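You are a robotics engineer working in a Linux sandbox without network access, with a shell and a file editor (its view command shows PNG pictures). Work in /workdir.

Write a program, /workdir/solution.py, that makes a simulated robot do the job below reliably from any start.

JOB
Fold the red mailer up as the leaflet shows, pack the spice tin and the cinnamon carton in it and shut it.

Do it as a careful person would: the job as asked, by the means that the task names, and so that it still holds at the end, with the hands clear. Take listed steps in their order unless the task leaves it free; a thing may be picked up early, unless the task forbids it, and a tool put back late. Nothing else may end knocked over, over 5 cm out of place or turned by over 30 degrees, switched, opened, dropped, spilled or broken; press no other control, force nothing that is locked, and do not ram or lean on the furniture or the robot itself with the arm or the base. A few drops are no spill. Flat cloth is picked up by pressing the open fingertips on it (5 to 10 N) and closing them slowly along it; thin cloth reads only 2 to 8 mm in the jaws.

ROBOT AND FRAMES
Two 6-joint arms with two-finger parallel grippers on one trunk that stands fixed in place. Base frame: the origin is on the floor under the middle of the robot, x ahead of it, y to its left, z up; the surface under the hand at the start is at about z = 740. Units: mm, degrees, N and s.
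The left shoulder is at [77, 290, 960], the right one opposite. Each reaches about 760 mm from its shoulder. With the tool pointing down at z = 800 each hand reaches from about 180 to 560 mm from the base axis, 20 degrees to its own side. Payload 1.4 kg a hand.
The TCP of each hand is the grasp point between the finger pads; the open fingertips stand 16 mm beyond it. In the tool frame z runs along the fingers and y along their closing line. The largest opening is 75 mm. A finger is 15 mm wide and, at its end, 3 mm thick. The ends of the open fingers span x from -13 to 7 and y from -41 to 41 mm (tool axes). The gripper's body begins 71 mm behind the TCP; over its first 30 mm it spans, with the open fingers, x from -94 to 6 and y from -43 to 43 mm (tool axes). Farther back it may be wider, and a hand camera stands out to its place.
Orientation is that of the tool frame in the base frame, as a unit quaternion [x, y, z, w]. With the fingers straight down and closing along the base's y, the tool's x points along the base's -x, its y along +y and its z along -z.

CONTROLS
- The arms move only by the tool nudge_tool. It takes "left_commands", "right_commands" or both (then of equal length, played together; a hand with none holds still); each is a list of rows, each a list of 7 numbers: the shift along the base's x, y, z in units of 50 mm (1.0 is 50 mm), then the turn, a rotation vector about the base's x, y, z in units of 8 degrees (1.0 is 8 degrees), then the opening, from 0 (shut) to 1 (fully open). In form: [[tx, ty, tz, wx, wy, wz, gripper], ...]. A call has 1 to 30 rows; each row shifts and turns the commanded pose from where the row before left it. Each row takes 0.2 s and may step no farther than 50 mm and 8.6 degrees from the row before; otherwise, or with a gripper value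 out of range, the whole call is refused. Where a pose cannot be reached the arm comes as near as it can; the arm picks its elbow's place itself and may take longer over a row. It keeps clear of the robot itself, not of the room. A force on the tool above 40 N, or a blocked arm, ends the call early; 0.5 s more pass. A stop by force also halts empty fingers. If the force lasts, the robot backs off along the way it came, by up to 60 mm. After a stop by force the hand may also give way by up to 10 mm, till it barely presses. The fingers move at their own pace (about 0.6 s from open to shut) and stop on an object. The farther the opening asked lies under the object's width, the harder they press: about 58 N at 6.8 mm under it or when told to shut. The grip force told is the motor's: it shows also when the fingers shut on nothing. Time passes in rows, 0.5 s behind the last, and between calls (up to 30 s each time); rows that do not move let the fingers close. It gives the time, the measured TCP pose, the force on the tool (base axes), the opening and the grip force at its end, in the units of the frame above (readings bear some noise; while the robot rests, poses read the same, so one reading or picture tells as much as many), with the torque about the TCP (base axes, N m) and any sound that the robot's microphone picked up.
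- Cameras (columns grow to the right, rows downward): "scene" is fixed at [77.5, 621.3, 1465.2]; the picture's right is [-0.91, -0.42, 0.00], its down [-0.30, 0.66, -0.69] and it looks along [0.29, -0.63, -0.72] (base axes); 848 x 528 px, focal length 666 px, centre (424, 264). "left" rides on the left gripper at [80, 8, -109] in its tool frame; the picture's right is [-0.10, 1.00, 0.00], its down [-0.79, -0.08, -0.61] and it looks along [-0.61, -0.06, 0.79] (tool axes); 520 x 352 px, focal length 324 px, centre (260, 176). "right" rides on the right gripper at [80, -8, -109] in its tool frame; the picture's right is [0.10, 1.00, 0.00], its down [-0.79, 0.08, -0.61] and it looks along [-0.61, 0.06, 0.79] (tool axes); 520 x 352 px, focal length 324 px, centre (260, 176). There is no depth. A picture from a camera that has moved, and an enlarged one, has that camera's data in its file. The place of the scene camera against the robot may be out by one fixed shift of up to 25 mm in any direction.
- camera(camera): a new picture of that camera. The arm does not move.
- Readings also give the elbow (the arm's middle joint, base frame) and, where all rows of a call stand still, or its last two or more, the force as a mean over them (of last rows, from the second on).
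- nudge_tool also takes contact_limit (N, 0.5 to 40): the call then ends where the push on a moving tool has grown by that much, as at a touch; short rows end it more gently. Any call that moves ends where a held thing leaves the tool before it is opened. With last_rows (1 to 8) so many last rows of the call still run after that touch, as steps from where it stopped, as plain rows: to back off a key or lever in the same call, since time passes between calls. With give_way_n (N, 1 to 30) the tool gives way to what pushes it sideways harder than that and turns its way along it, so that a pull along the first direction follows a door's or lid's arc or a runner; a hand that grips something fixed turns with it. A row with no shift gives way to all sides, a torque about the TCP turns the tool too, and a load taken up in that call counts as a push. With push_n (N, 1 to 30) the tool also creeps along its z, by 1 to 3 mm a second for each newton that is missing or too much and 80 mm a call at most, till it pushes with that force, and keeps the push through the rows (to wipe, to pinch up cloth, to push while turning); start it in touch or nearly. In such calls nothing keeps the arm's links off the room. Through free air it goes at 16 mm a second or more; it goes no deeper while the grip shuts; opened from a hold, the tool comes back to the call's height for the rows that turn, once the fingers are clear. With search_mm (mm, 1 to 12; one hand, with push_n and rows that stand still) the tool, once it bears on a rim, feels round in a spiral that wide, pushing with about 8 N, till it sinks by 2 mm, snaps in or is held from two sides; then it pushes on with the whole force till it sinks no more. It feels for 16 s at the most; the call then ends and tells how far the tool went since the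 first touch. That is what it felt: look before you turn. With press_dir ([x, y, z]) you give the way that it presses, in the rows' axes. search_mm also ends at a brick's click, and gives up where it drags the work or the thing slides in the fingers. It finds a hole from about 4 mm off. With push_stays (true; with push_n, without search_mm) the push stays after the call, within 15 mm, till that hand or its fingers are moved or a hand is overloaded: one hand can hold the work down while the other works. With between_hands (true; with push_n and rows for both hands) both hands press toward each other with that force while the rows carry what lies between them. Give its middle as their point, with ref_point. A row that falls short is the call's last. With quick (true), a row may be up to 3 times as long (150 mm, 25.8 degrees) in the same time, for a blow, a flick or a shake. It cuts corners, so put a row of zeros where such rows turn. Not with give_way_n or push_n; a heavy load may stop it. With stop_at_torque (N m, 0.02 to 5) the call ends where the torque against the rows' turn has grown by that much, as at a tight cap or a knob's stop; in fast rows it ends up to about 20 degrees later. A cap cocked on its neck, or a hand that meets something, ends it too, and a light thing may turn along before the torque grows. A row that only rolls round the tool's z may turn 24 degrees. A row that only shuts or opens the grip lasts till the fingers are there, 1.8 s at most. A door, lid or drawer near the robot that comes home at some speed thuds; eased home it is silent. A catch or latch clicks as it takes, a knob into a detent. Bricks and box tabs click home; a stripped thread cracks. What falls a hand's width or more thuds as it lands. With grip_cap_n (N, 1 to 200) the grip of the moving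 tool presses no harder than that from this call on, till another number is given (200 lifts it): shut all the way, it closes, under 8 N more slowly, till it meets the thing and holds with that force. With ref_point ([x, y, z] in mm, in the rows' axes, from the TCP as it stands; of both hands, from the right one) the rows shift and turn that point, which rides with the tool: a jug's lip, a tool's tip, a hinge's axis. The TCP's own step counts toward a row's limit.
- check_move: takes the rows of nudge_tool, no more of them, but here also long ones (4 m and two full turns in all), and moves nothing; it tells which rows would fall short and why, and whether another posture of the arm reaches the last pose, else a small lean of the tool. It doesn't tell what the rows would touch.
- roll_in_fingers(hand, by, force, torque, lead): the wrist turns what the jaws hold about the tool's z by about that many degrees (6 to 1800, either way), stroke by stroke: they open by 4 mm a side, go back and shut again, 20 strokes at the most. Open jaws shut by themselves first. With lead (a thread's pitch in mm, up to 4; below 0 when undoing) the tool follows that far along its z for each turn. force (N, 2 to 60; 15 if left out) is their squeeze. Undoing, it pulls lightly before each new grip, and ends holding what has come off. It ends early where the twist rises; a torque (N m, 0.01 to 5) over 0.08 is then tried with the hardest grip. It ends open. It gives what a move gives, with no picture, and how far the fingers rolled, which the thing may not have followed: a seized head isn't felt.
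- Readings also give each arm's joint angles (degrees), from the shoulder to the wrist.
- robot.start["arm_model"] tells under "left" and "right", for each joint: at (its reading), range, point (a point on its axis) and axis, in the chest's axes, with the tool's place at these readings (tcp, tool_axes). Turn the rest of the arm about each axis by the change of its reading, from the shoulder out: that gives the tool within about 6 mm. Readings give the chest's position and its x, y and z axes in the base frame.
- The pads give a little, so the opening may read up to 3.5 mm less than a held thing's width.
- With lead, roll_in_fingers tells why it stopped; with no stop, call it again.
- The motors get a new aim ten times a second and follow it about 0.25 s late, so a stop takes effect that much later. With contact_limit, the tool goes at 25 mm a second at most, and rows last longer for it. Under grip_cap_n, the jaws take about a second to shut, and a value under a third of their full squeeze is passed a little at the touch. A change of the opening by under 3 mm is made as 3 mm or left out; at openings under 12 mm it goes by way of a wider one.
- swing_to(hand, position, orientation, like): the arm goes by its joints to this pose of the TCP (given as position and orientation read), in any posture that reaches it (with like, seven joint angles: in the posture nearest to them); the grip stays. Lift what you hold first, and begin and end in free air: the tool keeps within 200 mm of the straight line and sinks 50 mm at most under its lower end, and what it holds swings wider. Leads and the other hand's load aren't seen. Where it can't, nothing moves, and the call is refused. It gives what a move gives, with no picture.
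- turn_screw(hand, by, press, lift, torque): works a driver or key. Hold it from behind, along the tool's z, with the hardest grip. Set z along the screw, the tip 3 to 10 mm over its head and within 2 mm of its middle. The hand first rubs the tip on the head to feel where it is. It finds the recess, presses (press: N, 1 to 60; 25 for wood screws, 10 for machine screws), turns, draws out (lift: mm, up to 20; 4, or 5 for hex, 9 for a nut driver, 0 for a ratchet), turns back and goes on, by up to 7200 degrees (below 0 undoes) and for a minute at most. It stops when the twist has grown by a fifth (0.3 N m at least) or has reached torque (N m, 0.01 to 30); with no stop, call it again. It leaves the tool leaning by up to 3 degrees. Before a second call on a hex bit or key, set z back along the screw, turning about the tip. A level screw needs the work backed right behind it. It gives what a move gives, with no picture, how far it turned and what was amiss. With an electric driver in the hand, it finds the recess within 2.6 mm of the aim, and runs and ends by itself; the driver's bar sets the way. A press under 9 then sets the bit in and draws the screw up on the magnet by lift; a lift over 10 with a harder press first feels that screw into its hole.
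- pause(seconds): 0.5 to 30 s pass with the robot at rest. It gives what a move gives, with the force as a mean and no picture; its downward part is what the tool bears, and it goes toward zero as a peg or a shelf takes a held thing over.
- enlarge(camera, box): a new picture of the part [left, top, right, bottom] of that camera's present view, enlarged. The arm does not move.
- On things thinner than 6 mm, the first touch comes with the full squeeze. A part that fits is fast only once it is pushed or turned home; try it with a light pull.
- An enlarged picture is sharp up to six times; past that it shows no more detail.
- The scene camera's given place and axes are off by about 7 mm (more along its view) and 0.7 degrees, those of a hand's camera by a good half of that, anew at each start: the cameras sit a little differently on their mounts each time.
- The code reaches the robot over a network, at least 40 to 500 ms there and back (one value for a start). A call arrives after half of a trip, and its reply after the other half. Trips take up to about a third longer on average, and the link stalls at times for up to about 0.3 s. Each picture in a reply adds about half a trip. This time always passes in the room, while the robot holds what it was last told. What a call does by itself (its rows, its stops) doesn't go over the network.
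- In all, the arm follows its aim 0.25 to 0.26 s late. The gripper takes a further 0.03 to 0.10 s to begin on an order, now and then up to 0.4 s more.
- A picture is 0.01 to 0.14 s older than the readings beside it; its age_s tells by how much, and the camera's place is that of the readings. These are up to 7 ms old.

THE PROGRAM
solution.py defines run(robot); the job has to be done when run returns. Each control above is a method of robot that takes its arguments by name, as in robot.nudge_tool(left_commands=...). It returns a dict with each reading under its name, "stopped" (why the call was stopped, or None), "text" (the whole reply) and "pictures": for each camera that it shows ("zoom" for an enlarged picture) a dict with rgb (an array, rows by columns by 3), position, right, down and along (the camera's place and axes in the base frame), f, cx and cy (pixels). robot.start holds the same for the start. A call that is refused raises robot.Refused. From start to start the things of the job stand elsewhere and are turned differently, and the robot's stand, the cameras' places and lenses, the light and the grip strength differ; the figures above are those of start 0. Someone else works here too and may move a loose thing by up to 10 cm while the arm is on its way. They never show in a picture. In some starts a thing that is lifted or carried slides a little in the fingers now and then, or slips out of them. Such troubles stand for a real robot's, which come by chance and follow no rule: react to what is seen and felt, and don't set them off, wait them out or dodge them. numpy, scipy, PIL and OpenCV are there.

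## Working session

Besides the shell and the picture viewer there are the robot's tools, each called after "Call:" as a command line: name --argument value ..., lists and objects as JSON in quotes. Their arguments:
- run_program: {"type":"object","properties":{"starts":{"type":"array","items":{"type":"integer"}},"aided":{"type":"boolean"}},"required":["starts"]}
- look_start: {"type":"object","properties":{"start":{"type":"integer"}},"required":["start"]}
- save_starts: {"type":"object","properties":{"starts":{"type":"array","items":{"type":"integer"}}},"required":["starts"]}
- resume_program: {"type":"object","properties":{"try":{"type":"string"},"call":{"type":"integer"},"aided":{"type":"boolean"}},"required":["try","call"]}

Start 0 reads:
time_s: 0.0
left_position: [306.3, 134.1, 951.8]
left_orientation: [0.003, 1.0, 0.003, 0.003]
left_wrist_force: [-0.4, 0.7, 0.5]
left_ft_torque: [0.01, 0.0, 0.02]
left_gripper_width: 75.0
left_finger_force: 0.1
left_joint angles: [30.0, 13.8, 0.0, 95.5, 70.7, 90.4, 29.7]
left_elbow: [132.1, 258.9, 1216.2]
right_position: [306.4, -132.5, 983.8]
right_orientation: [0.002, 1.0, 0.003, 0.0]
right_wrist_force: [0.1, 0.0, 0.5]
right_ft_torque: [0.0, 0.0, -0.01]
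right_gripper_width: 75.0
right_finger_force: 0.0
right_joint angles: [29.8, 13.7, 0.0, 88.4, 77.8, 89.7, 30.0]
right_elbow: [130.9, -259.0, 1217.1]
chest position: [0.0, -0.1, 960.0]
chest axes: [[1.0, -0.0004, 0.0], [0.0004, 1.0, 0.0], [0.0, 0.0, 1.0]]
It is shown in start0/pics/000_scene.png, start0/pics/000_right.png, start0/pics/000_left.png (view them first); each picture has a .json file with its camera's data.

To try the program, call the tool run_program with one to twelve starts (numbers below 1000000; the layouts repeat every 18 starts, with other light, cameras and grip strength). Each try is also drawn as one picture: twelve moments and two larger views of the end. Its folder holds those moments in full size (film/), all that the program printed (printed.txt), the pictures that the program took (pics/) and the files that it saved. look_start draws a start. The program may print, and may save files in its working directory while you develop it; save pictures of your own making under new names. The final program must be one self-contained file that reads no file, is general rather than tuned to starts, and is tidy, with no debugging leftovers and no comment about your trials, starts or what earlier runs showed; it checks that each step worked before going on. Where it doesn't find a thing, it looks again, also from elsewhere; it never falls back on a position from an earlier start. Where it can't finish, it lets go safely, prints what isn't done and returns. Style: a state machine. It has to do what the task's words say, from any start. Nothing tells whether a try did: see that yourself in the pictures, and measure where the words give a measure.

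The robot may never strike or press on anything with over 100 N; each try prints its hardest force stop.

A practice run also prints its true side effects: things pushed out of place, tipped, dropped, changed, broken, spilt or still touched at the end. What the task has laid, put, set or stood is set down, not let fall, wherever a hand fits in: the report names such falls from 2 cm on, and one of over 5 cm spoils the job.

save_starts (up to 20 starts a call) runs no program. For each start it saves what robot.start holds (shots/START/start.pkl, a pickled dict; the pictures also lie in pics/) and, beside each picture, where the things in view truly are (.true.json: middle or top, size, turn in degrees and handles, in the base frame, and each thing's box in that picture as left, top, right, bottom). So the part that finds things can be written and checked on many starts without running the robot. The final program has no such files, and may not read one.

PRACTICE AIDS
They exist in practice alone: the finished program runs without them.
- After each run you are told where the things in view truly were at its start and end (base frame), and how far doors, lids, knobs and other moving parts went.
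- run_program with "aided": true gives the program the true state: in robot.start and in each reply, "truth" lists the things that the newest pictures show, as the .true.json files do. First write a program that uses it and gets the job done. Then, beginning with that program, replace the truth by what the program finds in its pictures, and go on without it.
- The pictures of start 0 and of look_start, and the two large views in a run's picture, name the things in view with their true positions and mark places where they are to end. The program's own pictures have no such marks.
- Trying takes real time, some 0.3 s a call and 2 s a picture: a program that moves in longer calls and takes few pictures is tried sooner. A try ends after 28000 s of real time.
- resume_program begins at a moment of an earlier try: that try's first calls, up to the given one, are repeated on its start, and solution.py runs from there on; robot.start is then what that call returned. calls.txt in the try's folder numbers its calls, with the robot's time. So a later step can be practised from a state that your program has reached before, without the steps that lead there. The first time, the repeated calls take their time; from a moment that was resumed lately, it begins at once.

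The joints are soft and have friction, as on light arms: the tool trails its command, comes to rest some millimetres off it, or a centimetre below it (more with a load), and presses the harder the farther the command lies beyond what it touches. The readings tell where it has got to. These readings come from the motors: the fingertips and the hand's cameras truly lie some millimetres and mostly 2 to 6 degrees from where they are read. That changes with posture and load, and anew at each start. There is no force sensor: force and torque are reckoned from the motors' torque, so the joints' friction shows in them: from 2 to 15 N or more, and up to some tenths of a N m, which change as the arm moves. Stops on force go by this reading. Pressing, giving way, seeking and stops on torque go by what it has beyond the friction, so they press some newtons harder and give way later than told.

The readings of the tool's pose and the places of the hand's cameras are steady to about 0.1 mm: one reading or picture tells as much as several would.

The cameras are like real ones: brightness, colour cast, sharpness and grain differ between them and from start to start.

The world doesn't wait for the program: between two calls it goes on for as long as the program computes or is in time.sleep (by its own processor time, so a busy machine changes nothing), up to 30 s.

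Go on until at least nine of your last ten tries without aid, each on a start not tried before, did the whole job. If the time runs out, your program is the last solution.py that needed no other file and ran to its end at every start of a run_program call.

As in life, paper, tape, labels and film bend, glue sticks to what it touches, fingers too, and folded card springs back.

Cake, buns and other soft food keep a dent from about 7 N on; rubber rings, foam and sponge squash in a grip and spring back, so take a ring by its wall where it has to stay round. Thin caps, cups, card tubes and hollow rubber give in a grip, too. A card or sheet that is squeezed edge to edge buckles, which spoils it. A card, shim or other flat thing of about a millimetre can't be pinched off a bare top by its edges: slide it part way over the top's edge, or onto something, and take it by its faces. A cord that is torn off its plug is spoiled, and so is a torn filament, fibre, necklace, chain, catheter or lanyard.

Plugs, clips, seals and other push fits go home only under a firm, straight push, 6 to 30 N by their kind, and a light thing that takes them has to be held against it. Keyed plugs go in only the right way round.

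```bash
cd /workdir; ls -laR . | head -50; cat start0/pics/*.json; nproc; free -g; python3 -c "import cv2, scipy, numpy; print(cv2.__version__, scipy.__version__, numpy.__version__)"
```

```text
.:
total 16
drwxr-xr-x  4 agent agent 4096 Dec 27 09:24 .
drwxr-xr-x 22 root  root  4096 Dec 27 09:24 ..
drwxr-xr-x  2 agent agent 4096 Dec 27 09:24 pics
drwxr-xr-x  3 agent agent 4096 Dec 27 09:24 start0

./pics:
total 8
drwxr-xr-x 2 agent agent 4096 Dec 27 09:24 .
drwxr-xr-x 4 agent agent 4096 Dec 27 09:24 ..

./start0:
total 12
drwxr-xr-x 3 agent agent 4096 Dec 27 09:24 .
drwxr-xr-x 4 agent agent 4096 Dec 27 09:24 ..
drwxr-xr-x 2 agent agent 4096 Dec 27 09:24 pics

./start0/pics:
total 1180
drwxr-xr-x 2 agent agent   4096 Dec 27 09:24 .
drwxr-xr-x 3 agent agent   4096 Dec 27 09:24 ..
-rw-r--r-- 1 agent agent    197 Jan  1  1970 000_left.json
-rw-r--r-- 1 agent agent 239897 Jan  1  1970 000_left.png
-rw-r--r-- 1 agent agent    191 Jan  1  1970 000_right.json
-rw-r--r-- 1 agent agent 272798 Jan  1  1970 000_right.png
-rw-r--r-- 1 agent agent    196 Jan  1  1970 000_scene.json
-rw-r--r-- 1 agent agent 668010 Jan  1  1970 000_scene.png
{"position": [224.4, 141.0, 1060.7], "right": [0.1025, 0.9947, 0.0044], "down": [0.7828, -0.0834, 0.6166], "along": [0.6138, -0.0598, -0.7873], "f": 324.1, "cx": 260.0, "cy": 176.0, "age_s": 0.032}{"position": [226.8, -140.4, 1093.7], "right": [-0.0939, 0.9956, 0.005], "down": [0.7869, 0.0711, 0.613], "along": [0.61, 0.0616, -0.79], "f": 324.1, "cx": 260.0, "cy": 176.0, "age_s": 0.043}{"position": [77.5, 621.3, 1465.2], "right": [-0.9083, -0.4183, 0.0], "down": [-0.3029, 0.6578, -0.6896], "along": [0.2884, -0.6264, -0.7242], "f": 666.4, "cx": 424.0, "cy": 264.0, "age_s": 0.107}2
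               total        used        free      shared  buff/cache   available
Mem:               3           0           3           0           0           3
Swap:              0           0           0
4.12.0 1.16.1 2.3.5
```

View /workdir/start0/pics/000_scene.png

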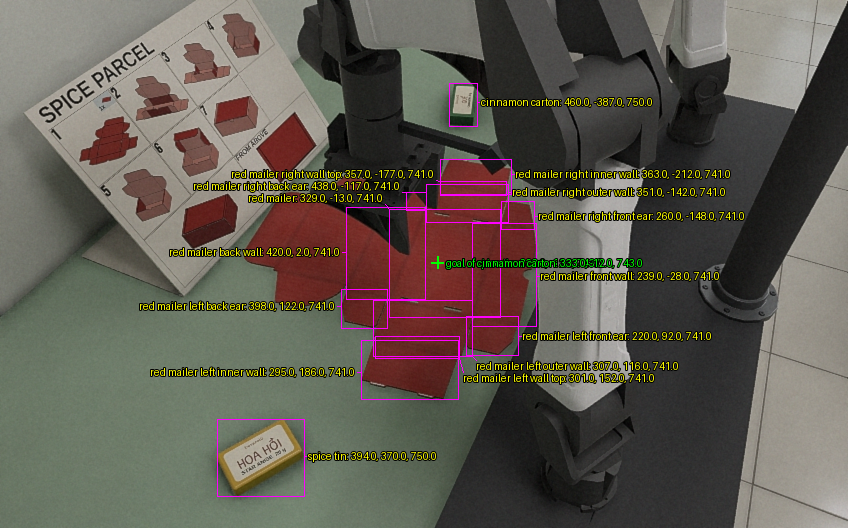

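View /workdir/start0/pics/000_right.png

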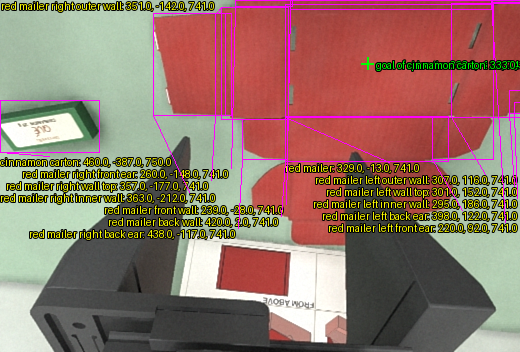

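View /workdir/start0/pics/000_left.png

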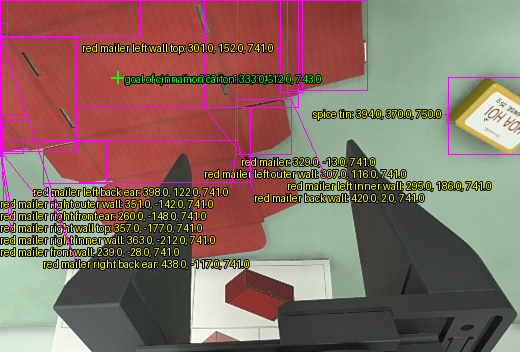

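Call:
save_starts --starts '[0,1,2,3,4,5,6,7,8,9,10,11,12,13,14,15,16,17]'

```text
shots/0: start.pkl, pics/000_scene.true.json, pics/000_right.true.json, pics/000_left.true.json
shots/1: start.pkl, pics/000_scene.true.json, pics/000_right.true.json, pics/000_left.true.json
shots/2: start.pkl, pics/000_scene.true.json, pics/000_right.true.json, pics/000_left.true.json
shots/3: start.pkl, pics/000_scene.true.json, pics/000_right.true.json, pics/000_left.true.json
shots/4: start.pkl, pics/000_scene.true.json, pics/000_right.true.json, pics/000_left.true.json
shots/5: start.pkl, pics/000_scene.true.json, pics/000_right.true.json, pics/000_left.true.json
shots/6: start.pkl, pics/000_scene.true.json, pics/000_right.true.json, pics/000_left.true.json
shots/7: start.pkl, pics/000_scene.true.json, pics/000_right.true.json, pics/000_left.true.json
shots/8: start.pkl, pics/000_scene.true.json, pics/000_right.true.json, pics/000_left.true.json
shots/9: start.pkl, pics/000_scene.true.json, pics/000_right.true.json, pics/000_left.true.json
shots/10: start.pkl, pics/000_scene.true.json, pics/000_right.true.json, pics/000_left.true.json
shots/11: start.pkl, pics/000_scene.true.json, pics/000_right.true.json, pics/000_left.true.json
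shots/12: start.pkl, pics/000_scene.true.json, pics/000_right.true.json, pics/000_left.true.json
shots/13: start.pkl, pics/000_scene.true.json, pics/000_right.true.json, pics/000_left.true.json
shots/14: start.pkl, pics/000_scene.true.json, pics/000_right.true.json, pics/000_left.true.json
shots/15: start.pkl, pics/000_scene.true.json, pics/000_right.true.json, pics/000_left.true.json
shots/16: start.pkl, pics/000_scene.true.json, pics/000_right.true.json, pics/000_left.true.json
shots/17: start.pkl, pics/000_scene.true.json, pics/000_right.true.json, pics/000_left.true.json
```

```bash
cd /workdir; ls -R shots/0; cat shots/0/pics/000_scene.true.json; echo; python3 -c "
import pickle
s=pickle.load(open('shots/0/start.pkl','rb'))
for k,v in s.items():
    if k=='pictures':
        for c,p in v.items(): print(c,{a:(b if a!='rgb' else b.shape) for a,b in p.items()})
    else: print(k,repr(v))
"
```

```text
shots/0:
pics
start.pkl

shots/0/pics:
000_left.json
000_left.png
000_left.true.json
000_right.json
000_right.png
000_right.true.json
000_scene.json
000_scene.png
000_scene.true.json
{"time_s": 0.0, "things": [{"name": "red mailer", "centre": [329.0, -13.0, 741.0], "size": [196.0, 118.0, 3.0], "yaw": -80.0, "tilt": 0, "foot_top_z": [740.0, 743.0], "box": [389, 209, 500, 317]}, {"name": "spice tin", "centre": [394.0, 370.0, 750.0], "size": [85.0, 52.0, 20.0], "yaw": -121.0, "tilt": 0, "foot_top_z": [740.0, 760.0], "box": [217, 419, 304, 496]}, {"name": "red mailer inside", "top": [333.0, -12.0, 743.0], "size": [152.0, 91.0], "yaw": -80.0}, {"name": "cinnamon carton", "centre": [460.0, -387.0, 750.0], "size": [110.0, 44.0, 20.0], "yaw": -71.0, "tilt": 0, "foot_top_z": [740.0, 760.0], "box": [449, 83, 477, 126]}, {"name": "red mailer left outer wall", "centre": [307.0, 116.0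, 741.0], "moves": "turns", "axis": [0.99, 0.17, 0.0], "pivot": [313.0, 84.0, 741.0], "now": -0.0, "shut_open": [90.0, 0.0], "box": [373, 300, 472, 356]}, {"name": "red mailer left wall top", "centre": [301.0, 152.0, 741.0], "moves": "turns", "axis": [0.99, 0.17, 0.0], "pivot": [302.0, 148.0, 741.0], "now": 0.0, "shut_open": [90.0, 0.0], "box": [375, 336, 459, 358]}, {"name": "red mailer left inner wall", "centre": [295.0, 186.0, 741.0], "handles": [[291.0, 210.0, 741.0]], "moves": "turns", "axis": [0.99, 0.17, 0.0], "pivot": [301.0, 155.0, 741.0], "now": 0.0, "shut_open": [90.0, 0.0], "box": [361, 340, 458, 399]}, {"name": "red mailer left back ear", "centre": [398.0, 122.0, 741.0], "handles": [[391.0, 141.0, 741.0]], "moves": "turns", "axis": [0.99, 0.17, 0.0], "pivot": [404.0, 96.0, 741.0], "now": 0.0, "shut_open": [90.0, 0.0], "box": [341, 289, 387, 328]}, {"name": "red mailer left front ear", "centre": [220.0, 92.0, 741.0], "handles": [[220.0, 113.0, 741.0]], "moves": "turns", "axis": [0.99, 0.17, 0.0], "pivot": [222.0, 65.0, 741.0], "now": -0.0, "shut_open": [90.0, 0.0], "box": [466, 316, 518, 355]}, {"name": "red mailer right outer wall", "centre": [351.0, -142.0, 741.0], "moves": "turns", "axis": [-0.99, -0.17, 0.0], "pivot": [346.0, -110.0, 741.0], "now": -0.0, "shut_open": [90.0, 0.0], "box": [426, 184, 508, 222]}, {"name": "red mailer right front ear", "centre": [260.0, -148.0, 741.0], "handles": [[268.0, -167.0, 741.0]], "moves": "turns", "axis": [-0.99, -0.17, 0.0], "pivot": [254.0, -122.0, 741.0], "now": -0.0, "shut_open": [90.0, 0.0], "box": [501, 201, 534, 229]}, {"name": "red mailer right wall top", "centre": [357.0, -177.0, 741.0], "moves": "turns", "axis": [-0.99, -0.17, 0.0], "pivot": [356.0, -174.0, 741.0], "now": 0.0, "shut_open": [90.0, 0.0], "box":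 [440, 181, 506, 195]}, {"name": "red mailer right inner wall", "centre": [363.0, -212.0, 741.0], "handles": [[367.0, -236.0, 741.0]], "moves": "turns", "axis": [-0.99, -0.17, 0.0], "pivot": [358.0, -181.0, 741.0], "now": 0.0, "shut_open": [90.0, 0.0], "box": [440, 159, 511, 194]}, {"name": "red mailer front wall", "centre": [239.0, -28.0, 741.0], "moves": "turns", "axis": [-0.17, 0.99, 0.0], "pivot": [271.0, -23.0, 741.0], "now": 0.0, "shut_open": [90.0, 0.0], "box": [472, 223, 536, 326]}, {"name": "red mailer back wall", "centre": [420.0, 2.0, 741.0], "moves": "turns", "axis": [0.17, -0.99, 0.0], "pivot": [387.0, -3.0, 741.0], "now": -0.0, "shut_open": [90.0, 0.0], "box": [346, 207, 425, 299]}, {"name": "red mailer right back ear", "centre": [438.0, -117.0, 741.0], "handles": [[438.0, -138.0, 741.0]], "moves": "turns", "axis": [-0.99, -0.17, 0.0], "pivot": [436.0, -91.0, 741.0], "now": 0.0, "shut_open": [90.0, 0.0], "box": [406, 192, 426, 210]}]}
stopped None
text 'time_s: 0.0\nleft_position: [306.3, 134.1, 951.8]\nleft_orientation: [0.003, 1.0, 0.003, 0.003]\nleft_wrist_force: [-0.4, 0.7, 0.5]\nleft_ft_torque: [0.01, 0.0, 0.02]\nleft_gripper_width: 75.0\nleft_finger_force: 0.1\nleft_joint angles: [30.0, 13.8, 0.0, 95.5, 70.7, 90.4, 29.7]\nleft_elbow: [132.1, 258.9, 1216.2]\nright_position: [306.4, -132.5, 983.8]\nright_orientation: [0.002, 1.0, 0.003, 0.0]\nright_wrist_force: [0.1, 0.0, 0.5]\nright_ft_torque: [0.0, 0.0, -0.01]\nright_gripper_width: 75.0\nright_finger_force: 0.0\nright_joint angles: [29.8, 13.7, 0.0, 88.4, 77.8, 89.7, 30.0]\nright_elbow: [130.9, -259.0, 1217.1]\nchest position: [0.0, -0.1, 960.0]\nchest axes: [[1.0, -0.0004, 0.0], [0.0004, 1.0, 0.0], [0.0, 0.0, 1.0]]'
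time_s 0.0
left_position [306.3, 134.1, 951.8]
left_orientation [0.003, 1.0, 0.003, 0.003]
left_wrist_force [-0.4, 0.7, 0.5]
left_ft_torque [0.01, 0.0, 0.02]
left_gripper_width 75.0
left_finger_force 0.1
left_joint angles [30.0, 13.8, 0.0, 95.5, 70.7, 90.4, 29.7]
left_elbow [132.1, 258.9, 1216.2]
right_position [306.4, -132.5, 983.8]
right_orientation [0.002, 1.0, 0.003, 0.0]
right_wrist_force [0.1, 0.0, 0.5]
right_ft_torque [0.0, 0.0, -0.01]
right_gripper_width 75.0
right_finger_force 0.0
right_joint angles [29.8, 13.7, 0.0, 88.4, 77.8, 89.7, 30.0]
right_elbow [130.9, -259.0, 1217.1]
chest position [0.0, -0.1, 960.0]
chest axes [[1.0, -0.0004, 0.0], [0.0004, 1.0, 0.0], [0.0, 0.0, 1.0]]
scene {'position': array([  77.5,  621.3, 1465.2]), 'right': array([-0.9083, -0.4183,  0.    ]), 'down': array([-0.3029,  0.6578, -0.6896]), 'along': array([ 0.2884, -0.6264, -0.7242]), 'f': 666.4, 'cx': 424.0, 'cy': 264.0, 'age_s': 0.107, 'rgb': (528, 848, 3)}
right {'position': array([ 226.8, -140.4, 1093.7]), 'right': array([-0.0939,  0.9956,  0.005 ]), 'down': array([0.7869, 0.0711, 0.613 ]), 'along': array([ 0.61  ,  0.0616, -0.79  ]), 'f': 324.1, 'cx': 260.0, 'cy': 176.0, 'age_s': 0.043, 'rgb': (352, 520, 3)}
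left {'position': array([ 224.4,  141. , 1060.7]), 'right': array([0.1025, 0.9947, 0.0044]), 'down': array([ 0.7828, -0.0834,  0.6166]), 'along': array([ 0.6138, -0.0598, -0.7873]), 'f': 324.1, 'cx': 260.0, 'cy': 176.0, 'age_s': 0.032, 'rgb': (352, 520, 3)}
arm_model {'left': {'at': [29.99, 13.76, 0.0, 95.46, 70.65, 90.38, 29.7], 'range': [[-148.0, 173.0], [-88.0, 118.0], [0.0, 0.0], [2.0, 175.0], [-88.0, 88.0], [2.0, 178.0], [-118.0, 118.0]], 'point': [[60.0, 300.0, -40.9], [77.3, 290.0, 0.0], [77.3, 290.0, 0.0], [131.7, 258.6, 256.4], [349.2, 133.1, 232.4], [383.6, 113.3, 158.5], [349.5, 133.2, 123.1]], 'axis': [[0.0, 0.0, -1.0], [0.4999, 0.8661, 0.0], [0.0, 0.0, 0.0], [0.4999, 0.8661, 0.0], [0.4999, 0.8661, 0.0], [0.8661, -0.4999, 0.0022], [-0.0052, -0.0046, 1.0]], 'slides': [False, False, False, False, False, False, False], 'tcp': [306.2, 134.0, -8.1], 'tool_axes': [[-1.0, 0.005, -0.0052], [0.005, 1.0, 0.0046], [0.0052, 0.0046, -1.0]]}, 'right': {'at': [29.83, 13.68, 0.0, 88.39, 77.77, 89.72, 30.01], 'range': [[-148.0, 173.0], [-88.0, 118.0], [0.0, 0.0], [2.0, 175.0], [-88.0, 88.0], [2.0, 178.0], [-118.0, 118.0]], 'point': [[60.0, -300.0, -40.9], [77.3, -290.0, 0.0], [77.3, -290.0, 0.0], [131.5, -259.0, 256.5], [350.3, -133.6, 264.0], [384.7, -113.8, 190.1], [350.4, -133.3, 154.7]], 'axis': [[0.0, 0.0, 1.0], [-0.4974, 0.8675, 0.0], [0.0, 0.0, 0.0], [-0.4974, 0.8675, 0.0], [-0.4974, 0.8675, 0.0], [-0.8675, -0.4974, -0.0028], [0.0, 0.0056, -1.0]], 'slides': [False, False, False, False, False, False, False], 'tcp': [306.4, -132.4, 23.7], 'tool_axes': [[-1.0, 0.0031, 0.0], [0.0031, 1.0, 0.0056], [0.0, 0.0056, -1.0]]}}
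```

View /workdir/shots/0/pics/000_scene.png

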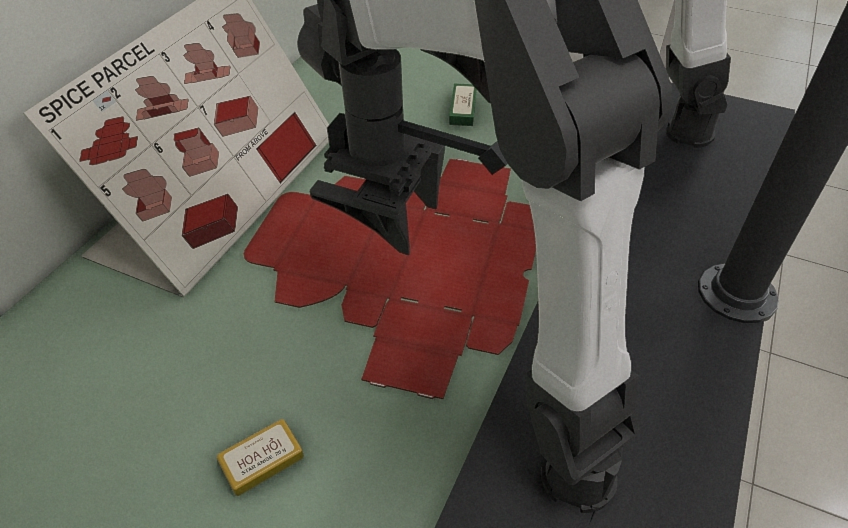

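```bash
cd /workdir; python3 -c "
import json,cv2,numpy as np
for s in range(18):
    t=json.load(open(f'shots/{s}/pics/000_scene.true.json'))['things']
    print(s,[(x['name'],x.get('centre',x.get('top')),x['size'],x['yaw']) for x in t if 'size' in x and 'inside' not in x['name']])
    print('    ',set(x['name'] for c in ['scene','left','right'] for x in json.load(open(f'shots/{s}/pics/000_{c}.true.json'))['things'])-set(x['name'] for x in json.load(open('shots/0/pics/000_scene.true.json'))['things']))
for k in range(2):
    ims=[cv2.resize(cv2.imread(f'shots/{s}/pics/000_scene.png'),(636,396),interpolation=cv2.INTER_AREA) for s in range(9*k,9*k+9)]
    cv2.imwrite(f'pics/m{k}.png',np.vstack([np.hstack(ims[i*3:i*3+3]) for i in range(3)]))
"
```

```text
0 [('red mailer', [329.0, -13.0, 741.0], [196.0, 118.0, 3.0], -80.0), ('spice tin', [394.0, 370.0, 750.0], [85.0, 52.0, 20.0], -121.0), ('cinnamon carton', [460.0, -387.0, 750.0], [110.0, 44.0, 20.0], -71.0)]
     set()
1 [('red mailer', [302.0, -53.0, 741.0], [196.0, 118.0, 3.0], -106.0), ('spice tin', [483.0, 158.0, 750.0], [85.0, 52.0, 20.0], -15.0), ('cinnamon carton', [423.0, -343.0, 750.0], [110.0, 44.0, 20.0], -88.0)]
     {'red mailer right lid wing'}
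2 [('red mailer', [276.0, 40.0, 741.0], [196.0, 118.0, 3.0], -69.0), ('spice tin', [394.0, 360.0, 750.0], [85.0, 52.0, 20.0], -165.0), ('cinnamon carton', [405.0, -292.0, 750.0], [110.0, 44.0, 20.0], 107.0)]
     {'red mailer tuck flap', 'red mailer left lid wing', 'red mailer lid'}
3 [('red mailer', [373.0, 64.0, 741.0], [196.0, 118.0, 3.0], -92.0), ('spice tin', [556.0, 281.0, 750.0], [85.0, 52.0, 20.0], -125.0), ('cinnamon carton', [507.0, -249.0, 750.0], [110.0, 44.0, 20.0], 164.0)]
     {'red mailer left lid wing'}
4 [('red mailer', [432.0, 31.0, 741.0], [196.0, 118.0, 3.0], -79.0), ('spice tin', [591.0, 270.0, 750.0], [85.0, 52.0, 20.0], 146.0), ('cinnamon carton', [561.0, -371.0, 750.0], [110.0, 44.0, 20.0], 145.0)]
     set()
5 [('red mailer', [308.0, 69.0, 741.0], [196.0, 118.0, 3.0], -106.0), ('spice tin', [349.0, 380.0, 750.0], [85.0, 52.0, 20.0], -50.0), ('cinnamon carton', [338.0, -305.0, 750.0], [110.0, 44.0, 20.0], -141.0)]
     {'red mailer right lid wing', 'red mailer tuck flap', 'red mailer left lid wing', 'red mailer lid'}
6 [('red mailer', [307.0, 46.0, 741.0], [196.0, 118.0, 3.0], -106.0), ('spice tin', [516.0, 295.0, 750.0], [85.0, 52.0, 20.0], 108.0), ('cinnamon carton', [410.0, -252.0, 750.0], [110.0, 44.0, 20.0], -167.0)]
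     {'red mailer right lid wing'}
7 [('red mailer', [309.0, 7.0, 741.0], [196.0, 118.0, 3.0], -110.0), ('spice tin', [447.0, 278.0, 750.0], [85.0, 52.0, 20.0], 23.0), ('cinnamon carton', [341.0, -311.0, 750.0], [110.0, 44.0, 20.0], 76.0)]
     {'red mailer right lid wing'}
8 [('red mailer', [352.0, -23.0, 741.0], [196.0, 118.0, 3.0], -55.0), ('spice tin', [304.0, 250.0, 750.0], [85.0, 52.0, 20.0], -39.0), ('cinnamon carton', [360.0, -345.0, 750.0], [110.0, 44.0, 20.0], -44.0)]
     set()
9 [('red mailer', [291.0, 43.0, 741.0], [196.0, 118.0, 3.0], -97.0), ('spice tin', [266.0, 325.0, 750.0], [85.0, 52.0, 20.0], 164.0), ('cinnamon carton', [524.0, -256.0, 750.0], [110.0, 44.0, 20.0], -109.0)]
     {'red mailer tuck flap', 'red mailer left lid wing', 'red mailer lid'}
10 [('red mailer', [279.0, -103.0, 741.0], [196.0, 118.0, 3.0], -58.0), ('spice tin', [295.0, 206.0, 750.0], [85.0, 52.0, 20.0], -59.0), ('cinnamon carton', [358.0, -394.0, 750.0], [110.0, 44.0, 20.0], 128.0)]
     {'red mailer left lid wing'}
11 [('red mailer', [355.0, 101.0, 741.0], [196.0, 118.0, 3.0], -99.0), ('spice tin', [597.0, 328.0, 750.0], [85.0, 52.0, 20.0], 117.0), ('cinnamon carton', [456.0, -301.0, 750.0], [110.0, 44.0, 20.0], 80.0)]
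     set()
12 [('red mailer', [424.0, 91.0, 741.0], [196.0, 118.0, 3.0], -72.0), ('spice tin', [533.0, 431.0, 750.0], [85.0, 52.0, 20.0], -173.0), ('cinnamon carton', [651.0, -188.0, 750.0], [110.0, 44.0, 20.0], -6.0)]
     {'red mailer left lid wing', 'red mailer lid'}
13 [('red mailer', [464.0, 43.0, 741.0], [196.0, 118.0, 3.0], -102.0), ('spice tin', [569.0, 368.0, 750.0], [85.0, 52.0, 20.0], 35.0), ('cinnamon carton', [623.0, -241.0, 750.0], [110.0, 44.0, 20.0], -68.0)]
     set()
14 [('red mailer', [305.0, -51.0, 741.0], [196.0, 118.0, 3.0], -110.0), ('spice tin', [480.0, 305.0, 750.0], [85.0, 52.0, 20.0], -11.0), ('cinnamon carton', [300.0, -414.0, 750.0], [110.0, 44.0, 20.0], -62.0)]
     {'red mailer right lid wing', 'red mailer tuck flap', 'red mailer left lid wing', 'red mailer lid'}
15 [('red mailer', [335.0, 3.0, 741.0], [196.0, 118.0, 3.0], -110.0), ('spice tin', [456.0, 318.0, 750.0], [85.0, 52.0, 20.0], 62.0), ('cinnamon carton', [412.0, -337.0, 750.0], [110.0, 44.0, 20.0], 138.0)]
     {'red mailer right lid wing'}
16 [('red mailer', [279.0, 127.0, 741.0], [196.0, 118.0, 3.0], -56.0), ('spice tin', [430.0, 529.0, 750.0], [85.0, 52.0, 20.0], -48.0), ('cinnamon carton', [241.0, -218.0, 750.0], [110.0, 44.0, 20.0], -167.0)]
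     {'red mailer right lid wing', 'red mailer tuck flap', 'red mailer left lid wing', 'red mailer lid'}
17 [('red mailer', [380.0, -160.0, 741.0], [196.0, 118.0, 3.0], -94.0), ('spice tin', [325.0, 228.0, 750.0], [85.0, 52.0, 20.0], -57.0), ('cinnamon carton', [441.0, -566.0, 750.0], [110.0, 44.0, 20.0], -82.0)]
     {'red mailer right lid wing', 'red mailer lid'}
```

View /workdir/pics/m0.png

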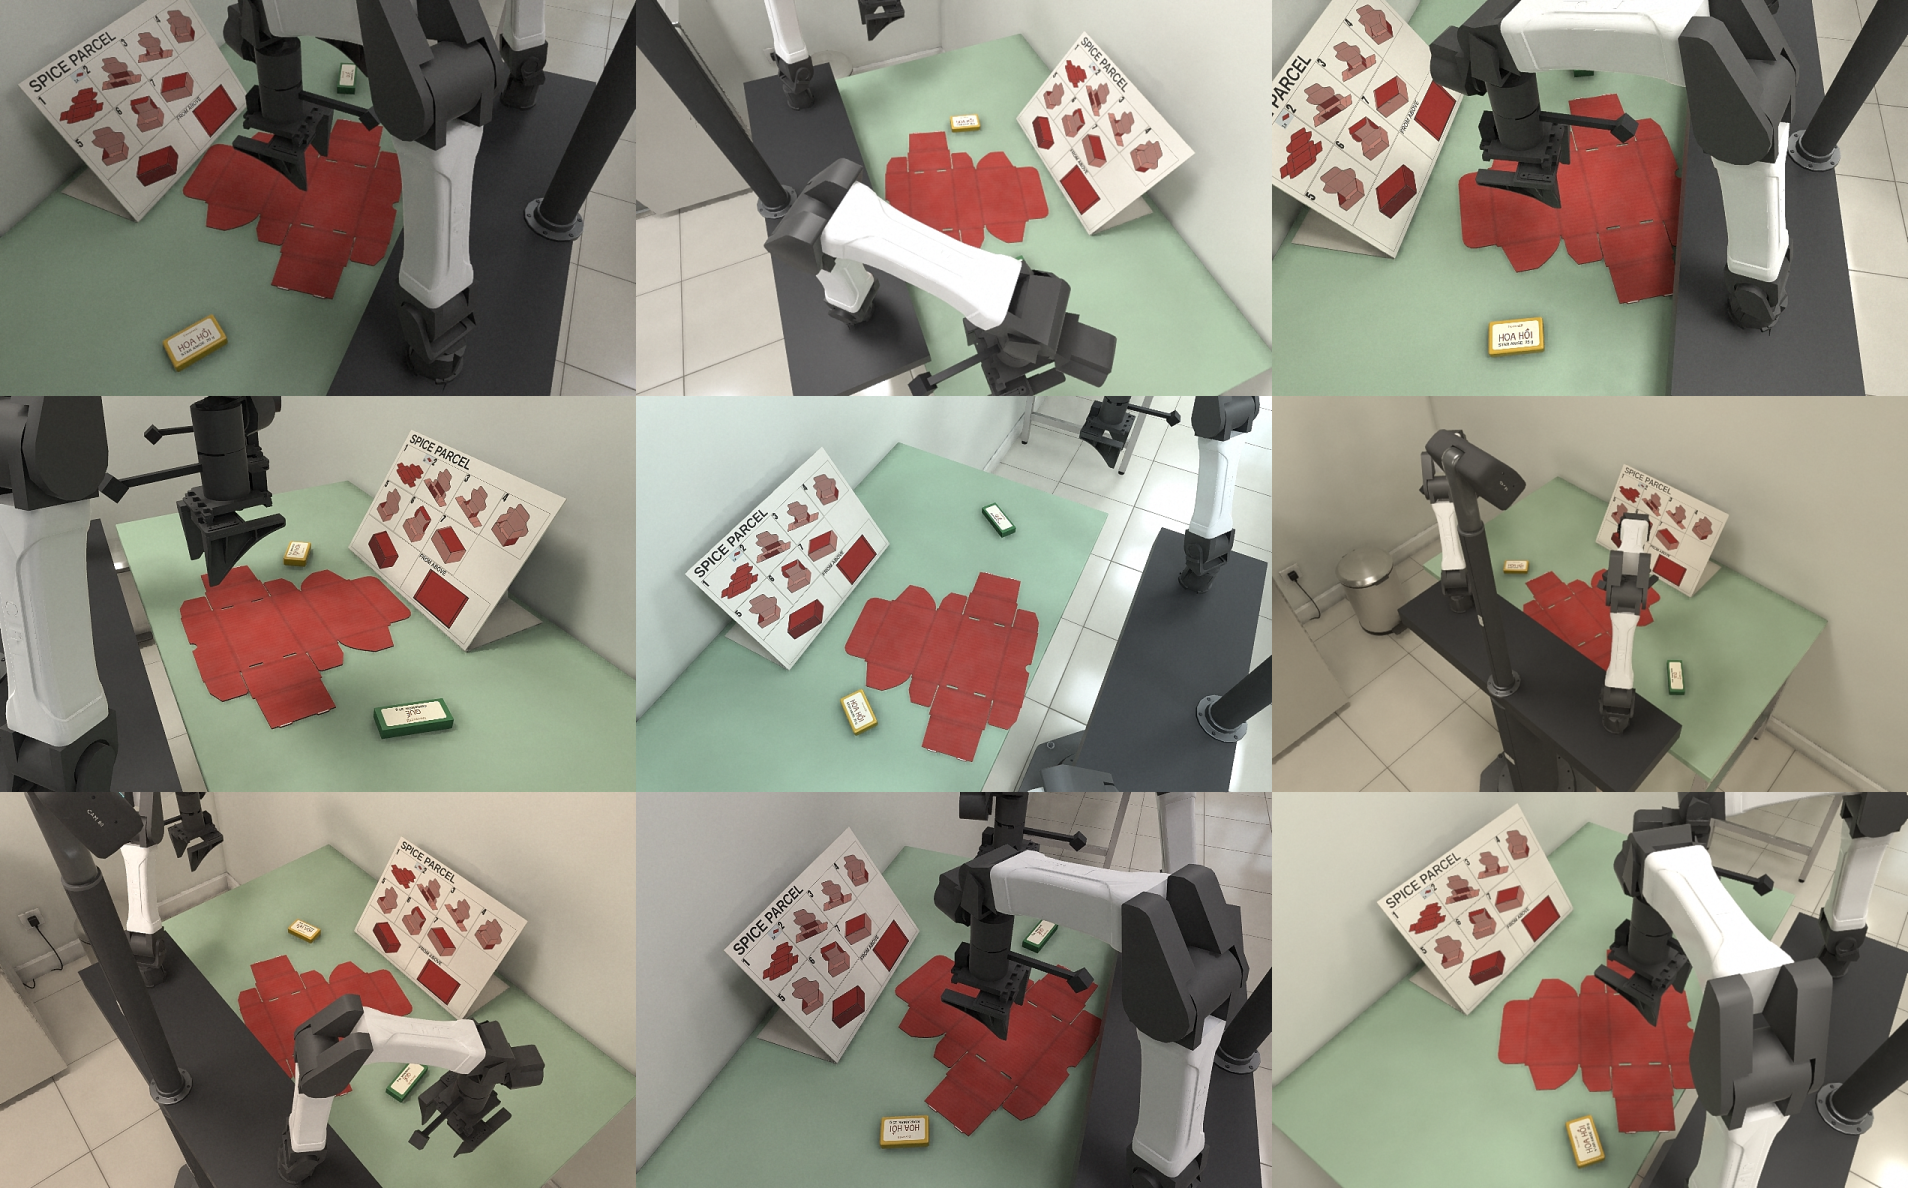

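View /workdir/pics/m1.png

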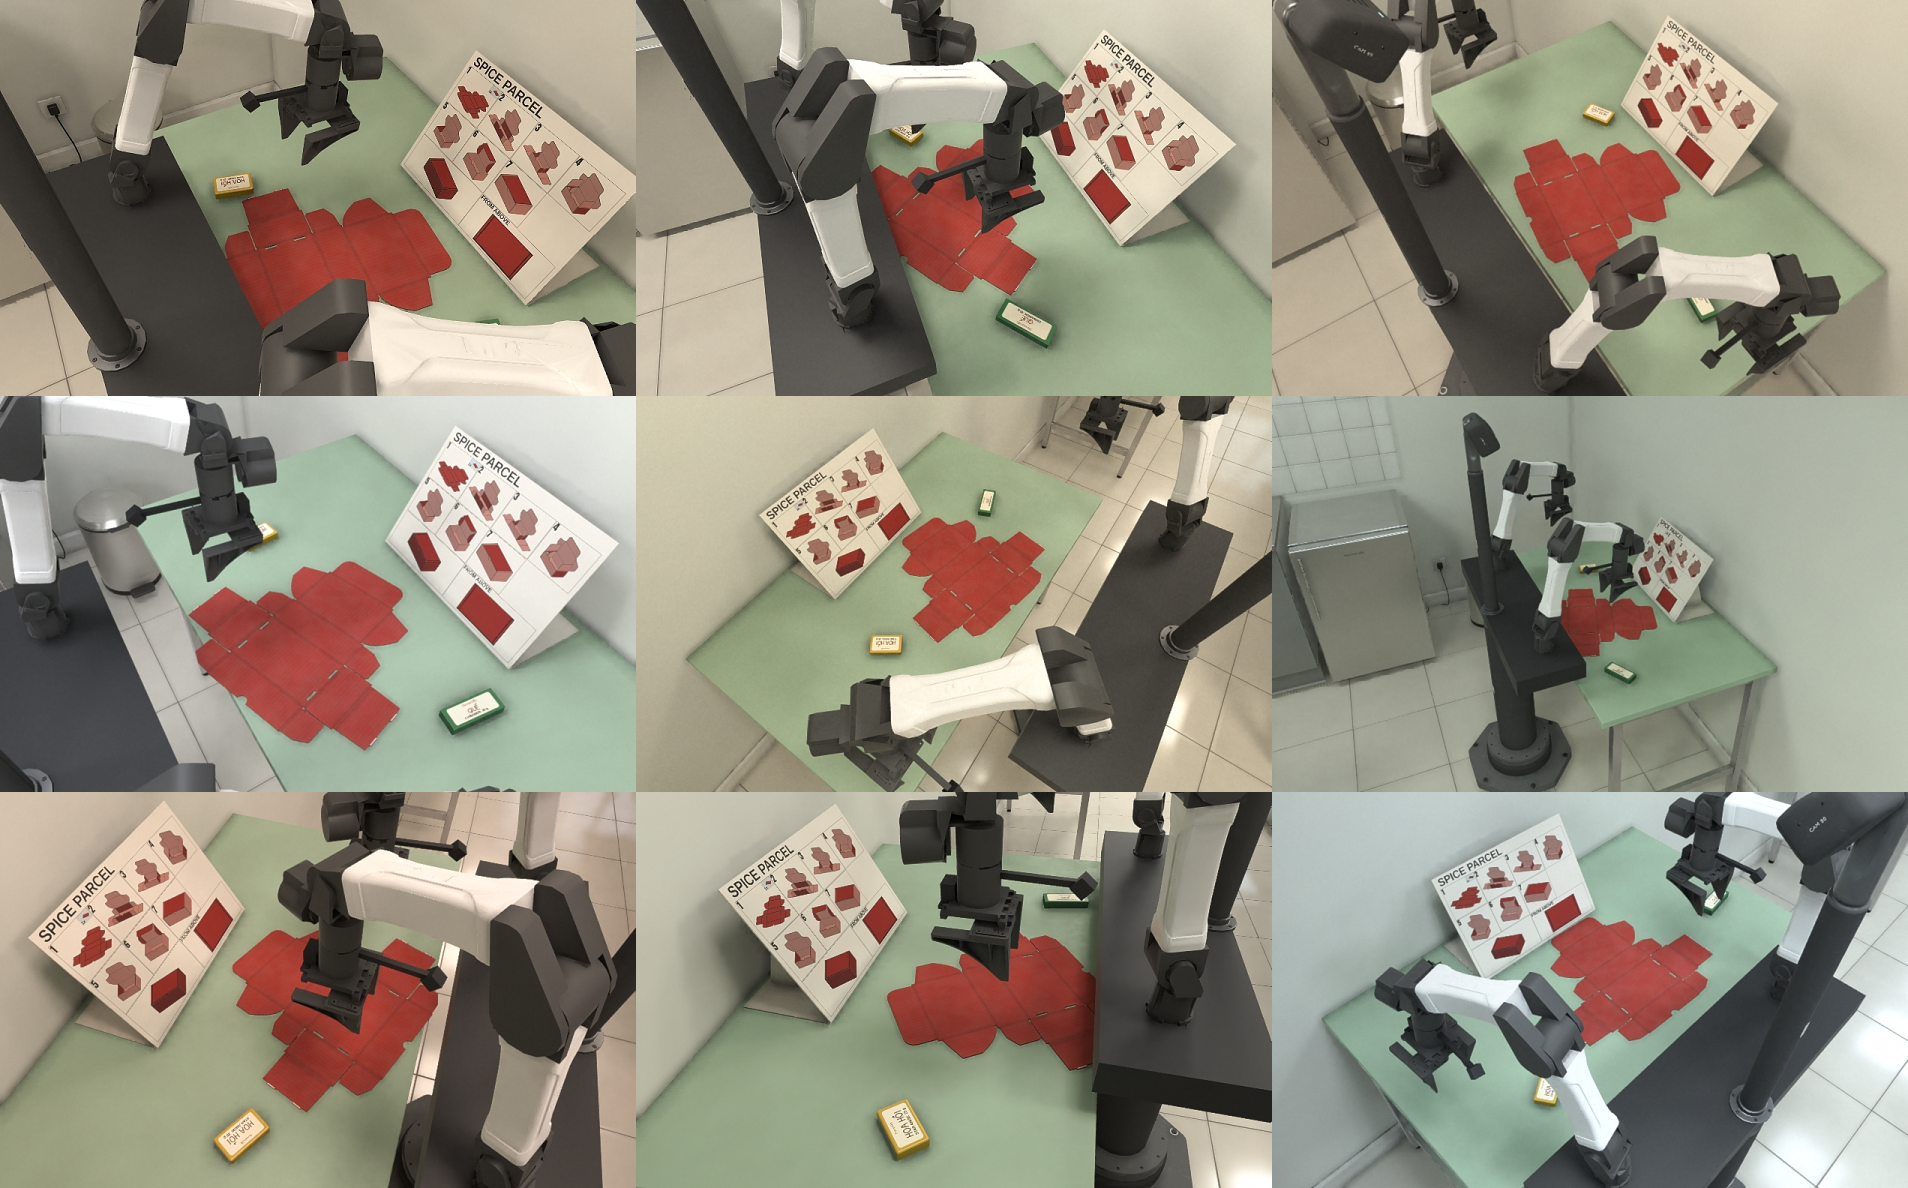

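```bash
cd /workdir; cat > solution.py <<'EOF'
import numpy as np, cv2
def run(robot):
    print(robot.start.keys())
    print(robot.start.get('truth'))
    for box in ([20,0,340,300],[60,70,200,180],[130,20,270,130],[100,120,240,260],[180,80,330,200],[330,140,540,400],[230,160,420,340]):
        r=robot.enlarge(camera='scene',box=box)
        print(r['text'])
        p=r['pictures']['zoom']
        print({k:(v if k!='rgb' else v.shape) for k,v in p.items()})
EOF
python3 -c "
import json,numpy as np,pickle
from collections import defaultdict
D=defaultdict(list)
for s in range(18):
    T={}
    for c in ['scene','left','right']:
        for x in json.load(open(f'shots/{s}/pics/000_{c}.true.json'))['things']: T[x['name']]=x
    m=T['red mailer']; c=np.array(m['centre']); a=np.radians(m['yaw']+90)
    R=np.array([[np.cos(a),-np.sin(a),0],[np.sin(a),np.cos(a),0],[0,0,1]])
    for n,x in T.items():
        if 'pivot' in x:
            D[n].append(np.r_[(np.array(x['centre'])-c)@R,(np.array(x['pivot'])-c)@R,np.array(x['axis'])@R,x['now'],x['shut_open'],(np.array(x.get('handles',[c])[0])-c)@R])
    st=pickle.load(open(f'shots/{s}/start.pkl','rb'))
    print(s,st['left_position'],st['right_position'],st['chest position'],st['chest axes'][0],st['pictures']['scene']['position'],st['pictures']['scene']['f'],st['pictures']['left']['f'],st['pictures']['right']['f'], st['left_orientation'])
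np.set_printoptions(precision=1,suppress=True,linewidth=200)
for n,v in D.items(): print(n.ljust(30),len(v),np.mean(v,0))
"
```

```text
0 [306.3, 134.1, 951.8] [306.4, -132.5, 983.8] [0.0, -0.1, 960.0] [1.0, -0.0004, 0.0] [  77.5  621.3 1465.2] 666.4 324.1 324.1 [0.003, 1.0, 0.003, 0.003]
1 [288.0, 421.1, 950.3] [227.8, -496.9, 977.9] [0.2, -0.2, 960.2] [1.0, -0.0004, 0.0] [ 150.3 -568.  1611.2] 509.1 324.1 324.1 [0.0, 1.0, 0.003, -0.003]
2 [346.9, 187.3, 952.6] [253.4, -98.7, 1004.1] [0.0, -0.0, 959.9] [1.0, -0.0004, 0.0] [ 248.2  589.2 1529.1] 659.5 324.1 324.1 [0.002, 1.0, -0.004, 0.002]
3 [364.5, 226.6, 952.5] [261.1, -77.8, 999.5] [0.0, -0.2, 960.2] [1.0, -0.0004, 0.0] [ 157.9 -640.1 1325.5] 662.6 324.1 324.1 [0.001, 1.0, -0.004, -0.001]
4 [328.7, 525.2, 953.0] [325.5, -524.9, 953.4] [-0.1, 0.0, 960.1] [1.0, -0.0004, 0.0] [ 246.4  511.7 1703.5] 624.6 324.1 324.1 [-0.002, 1.0, 0.008, 0.001]
5 [284.8, 568.8, 952.3] [321.6, -86.0, 952.5] [-0.1, 0.1, 959.9] [1.0, 0.0, 0.0] [-497.1 -694.  2103.7] 725.3 324.1 324.1 [-0.002, 1.0, 0.008, -0.001]
6 [304.8, 549.9, 953.9] [278.8, -445.2, 950.4] [0.1, -0.1, 960.0] [1.0, -0.0004, 0.0] [-132.4 -645.1 1862.4] 725.3 324.1 324.1 [-0.001, 1.0, 0.007, 0.002]
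7 [311.9, 118.6, 952.5] [379.4, -207.2, 951.8] [-0.0, 0.0, 960.0] [1.0, -0.0004, 0.0] [ 234.   542.3 1503.4] 603.6 324.1 324.1 [0.002, 1.0, -0.004, 0.002]
8 [260.1, 78.8, 1020.5] [303.5, -138.5, 979.5] [-0.1, 0.1, 960.2] [1.0, -0.0004, 0.0] [ 133.8  472.6 1558.5] 584.9 324.1 324.1 [0.002, 1.0, -0.004, -0.001]
9 [354.3, 174.8, 951.8] [280.3, -439.5, 987.4] [-0.2, 0.0, 959.9] [1.0, -0.0004, 0.0] [  48.3 -477.1 1648.3] 725.3 324.1 324.1 [0.0, 1.0, -0.005, 0.004]
10 [271.3, 35.8, 952.8] [309.1, -243.6, 951.6] [0.1, -0.1, 959.8] [1.0, -0.0004, 0.0] [ 132.8 -633.3 1536.2] 547.9 324.1 324.1 [0.002, 1.0, -0.001, 0.004]
11 [290.7, 566.9, 953.8] [356.6, -479.1, 952.0] [0.0, -0.2, 960.0] [1.0, 0.0, 0.0] [ -46.1 -627.9 1940.5] 725.3 324.1 324.1 [-0.001, 1.0, 0.008, 0.0]
12 [334.6, 211.8, 951.7] [291.6, -419.3, 950.1] [0.1, 0.0, 960.2] [1.0, 0.0, 0.0] [ 173.8 -446.4 1615.1] 705.5 324.1 324.1 [-0.001, 1.0, 0.001, 0.003]
13 [304.5, 552.6, 952.4] [345.0, -494.1, 951.5] [0.1, -0.0, 960.0] [1.0, 0.0, 0.0] [ 181.3  581.7 1658.9] 472.7 324.1 324.1 [-0.002, 1.0, 0.008, 0.0]
14 [356.9, 478.8, 950.9] [336.7, -206.0, 952.2] [0.0, 0.1, 960.1] [1.0, -0.0004, 0.0] [ -364.6 -1721.6  2049.1] 725.3 324.1 324.1 [-0.002, 1.0, 0.007, 0.003]
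15 [306.7, 134.2, 952.2] [312.3, -120.7, 951.9] [0.2, 0.2, 960.0] [1.0, -0.0004, 0.0] [ 256.   545.2 1537.3] 609.6 324.1 324.1 [0.001, 1.0, 0.003, 0.004]
16 [306.0, 368.7, 975.2] [310.6, -364.7, 949.4] [-0.0, -0.0, 960.0] [1.0, -0.0004, 0.0] [ 235.9  920.9 1382.5] 650.1 324.1 324.1 [0.005, 1.0, -0.003, 0.002]
17 [396.5, 401.5, 941.8] [288.6, -267.8, 1026.1] [-0.0, 0.1, 959.9] [1.0, -0.0004, 0.0] [-181.7  589.4 1869.5] 725.3 324.1 324.1 [-0.004, 1.0, 0.004, -0.002]
red mailer left outer wall     17 [  0.1 130.8   0.    0.2  98.3   0.    1.   -0.    0.    0.   90.    0.    0.    0.    0. ]
red mailer left wall top       15 [  0.3 166.9   0.    0.3 163.4   0.    1.   -0.    0.    0.   90.    0.    0.    0.    0. ]
red mailer left inner wall     15 [  0.3 202.1   0.    0.4 170.1   0.    1.   -0.    0.    0.   90.    0.    0.4 226.3   0. ]
red mailer left back ear       12 [ 90.3 121.2   0.   92.4  94.9   0.    1.   -0.    0.    0.   90.    0.   86.3 141.7   0. ]
red mailer left front ear      14 [-89.6 121.3   0.  -92.   95.    0.    1.   -0.    0.    0.   90.    0.  -86.  142.    0. ]
red mailer right outer wall    14 [   0.  -130.9    0.     0.1  -98.4    0.    -1.     0.     0.     0.    90.     0.     0.     0.     0. ]
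red mailer right front ear     8 [ -90.2 -121.1    0.   -92.1  -94.8    0.    -1.     0.     0.     0.    90.     0.   -86.2 -141.9    0. ]
red mailer right wall top      12 [   0.1 -166.8    0.     0.2 -163.3    0.    -1.     0.     0.     0.    90.     0.     0.     0.     0. ]
red mailer right inner wall    15 [   0.1 -202.1    0.     0.  -170.2    0.    -1.     0.     0.     0.    90.     0.     0.  -226.3    0. ]
red mailer front wall          12 [-91.3   0.2   0.  -58.9   0.    0.    0.    1.    0.    0.   90.    0.    0.    0.    0. ]
red mailer back wall           13 [91.8 -0.   0.  59.   0.1  0.  -0.  -1.   0.   0.  90.   0.   0.   0.   0. ]
red mailer right back ear      12 [  90.4 -121.4    0.    92.3  -95.1    0.    -1.     0.     0.     0.    90.     0.    86.3 -141.9    0. ]
red mailer right lid wing      8 [ 182.1 -111.1    0.   180.   -86.8    0.    -1.     0.     0.     0.    90.     0.   194.1 -134.8    0. ]
red mailer left lid wing       8 [181.7 111.    0.  179.7  87.    0.    1.   -0.    0.    0.   90.    0.  193.8 135.1   0. ]
red mailer lid                 7 [181.6   0.1   0.  124.    0.2   0.    0.   -1.    0.    0.   90.    0.    0.    0.    0. ]
red mailer tuck flap           5 [267.5  -0.1   0.  238.5   0.1   0.    0.   -1.    0.    0.   90.    0.  288.9   0.1   0. ]
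```

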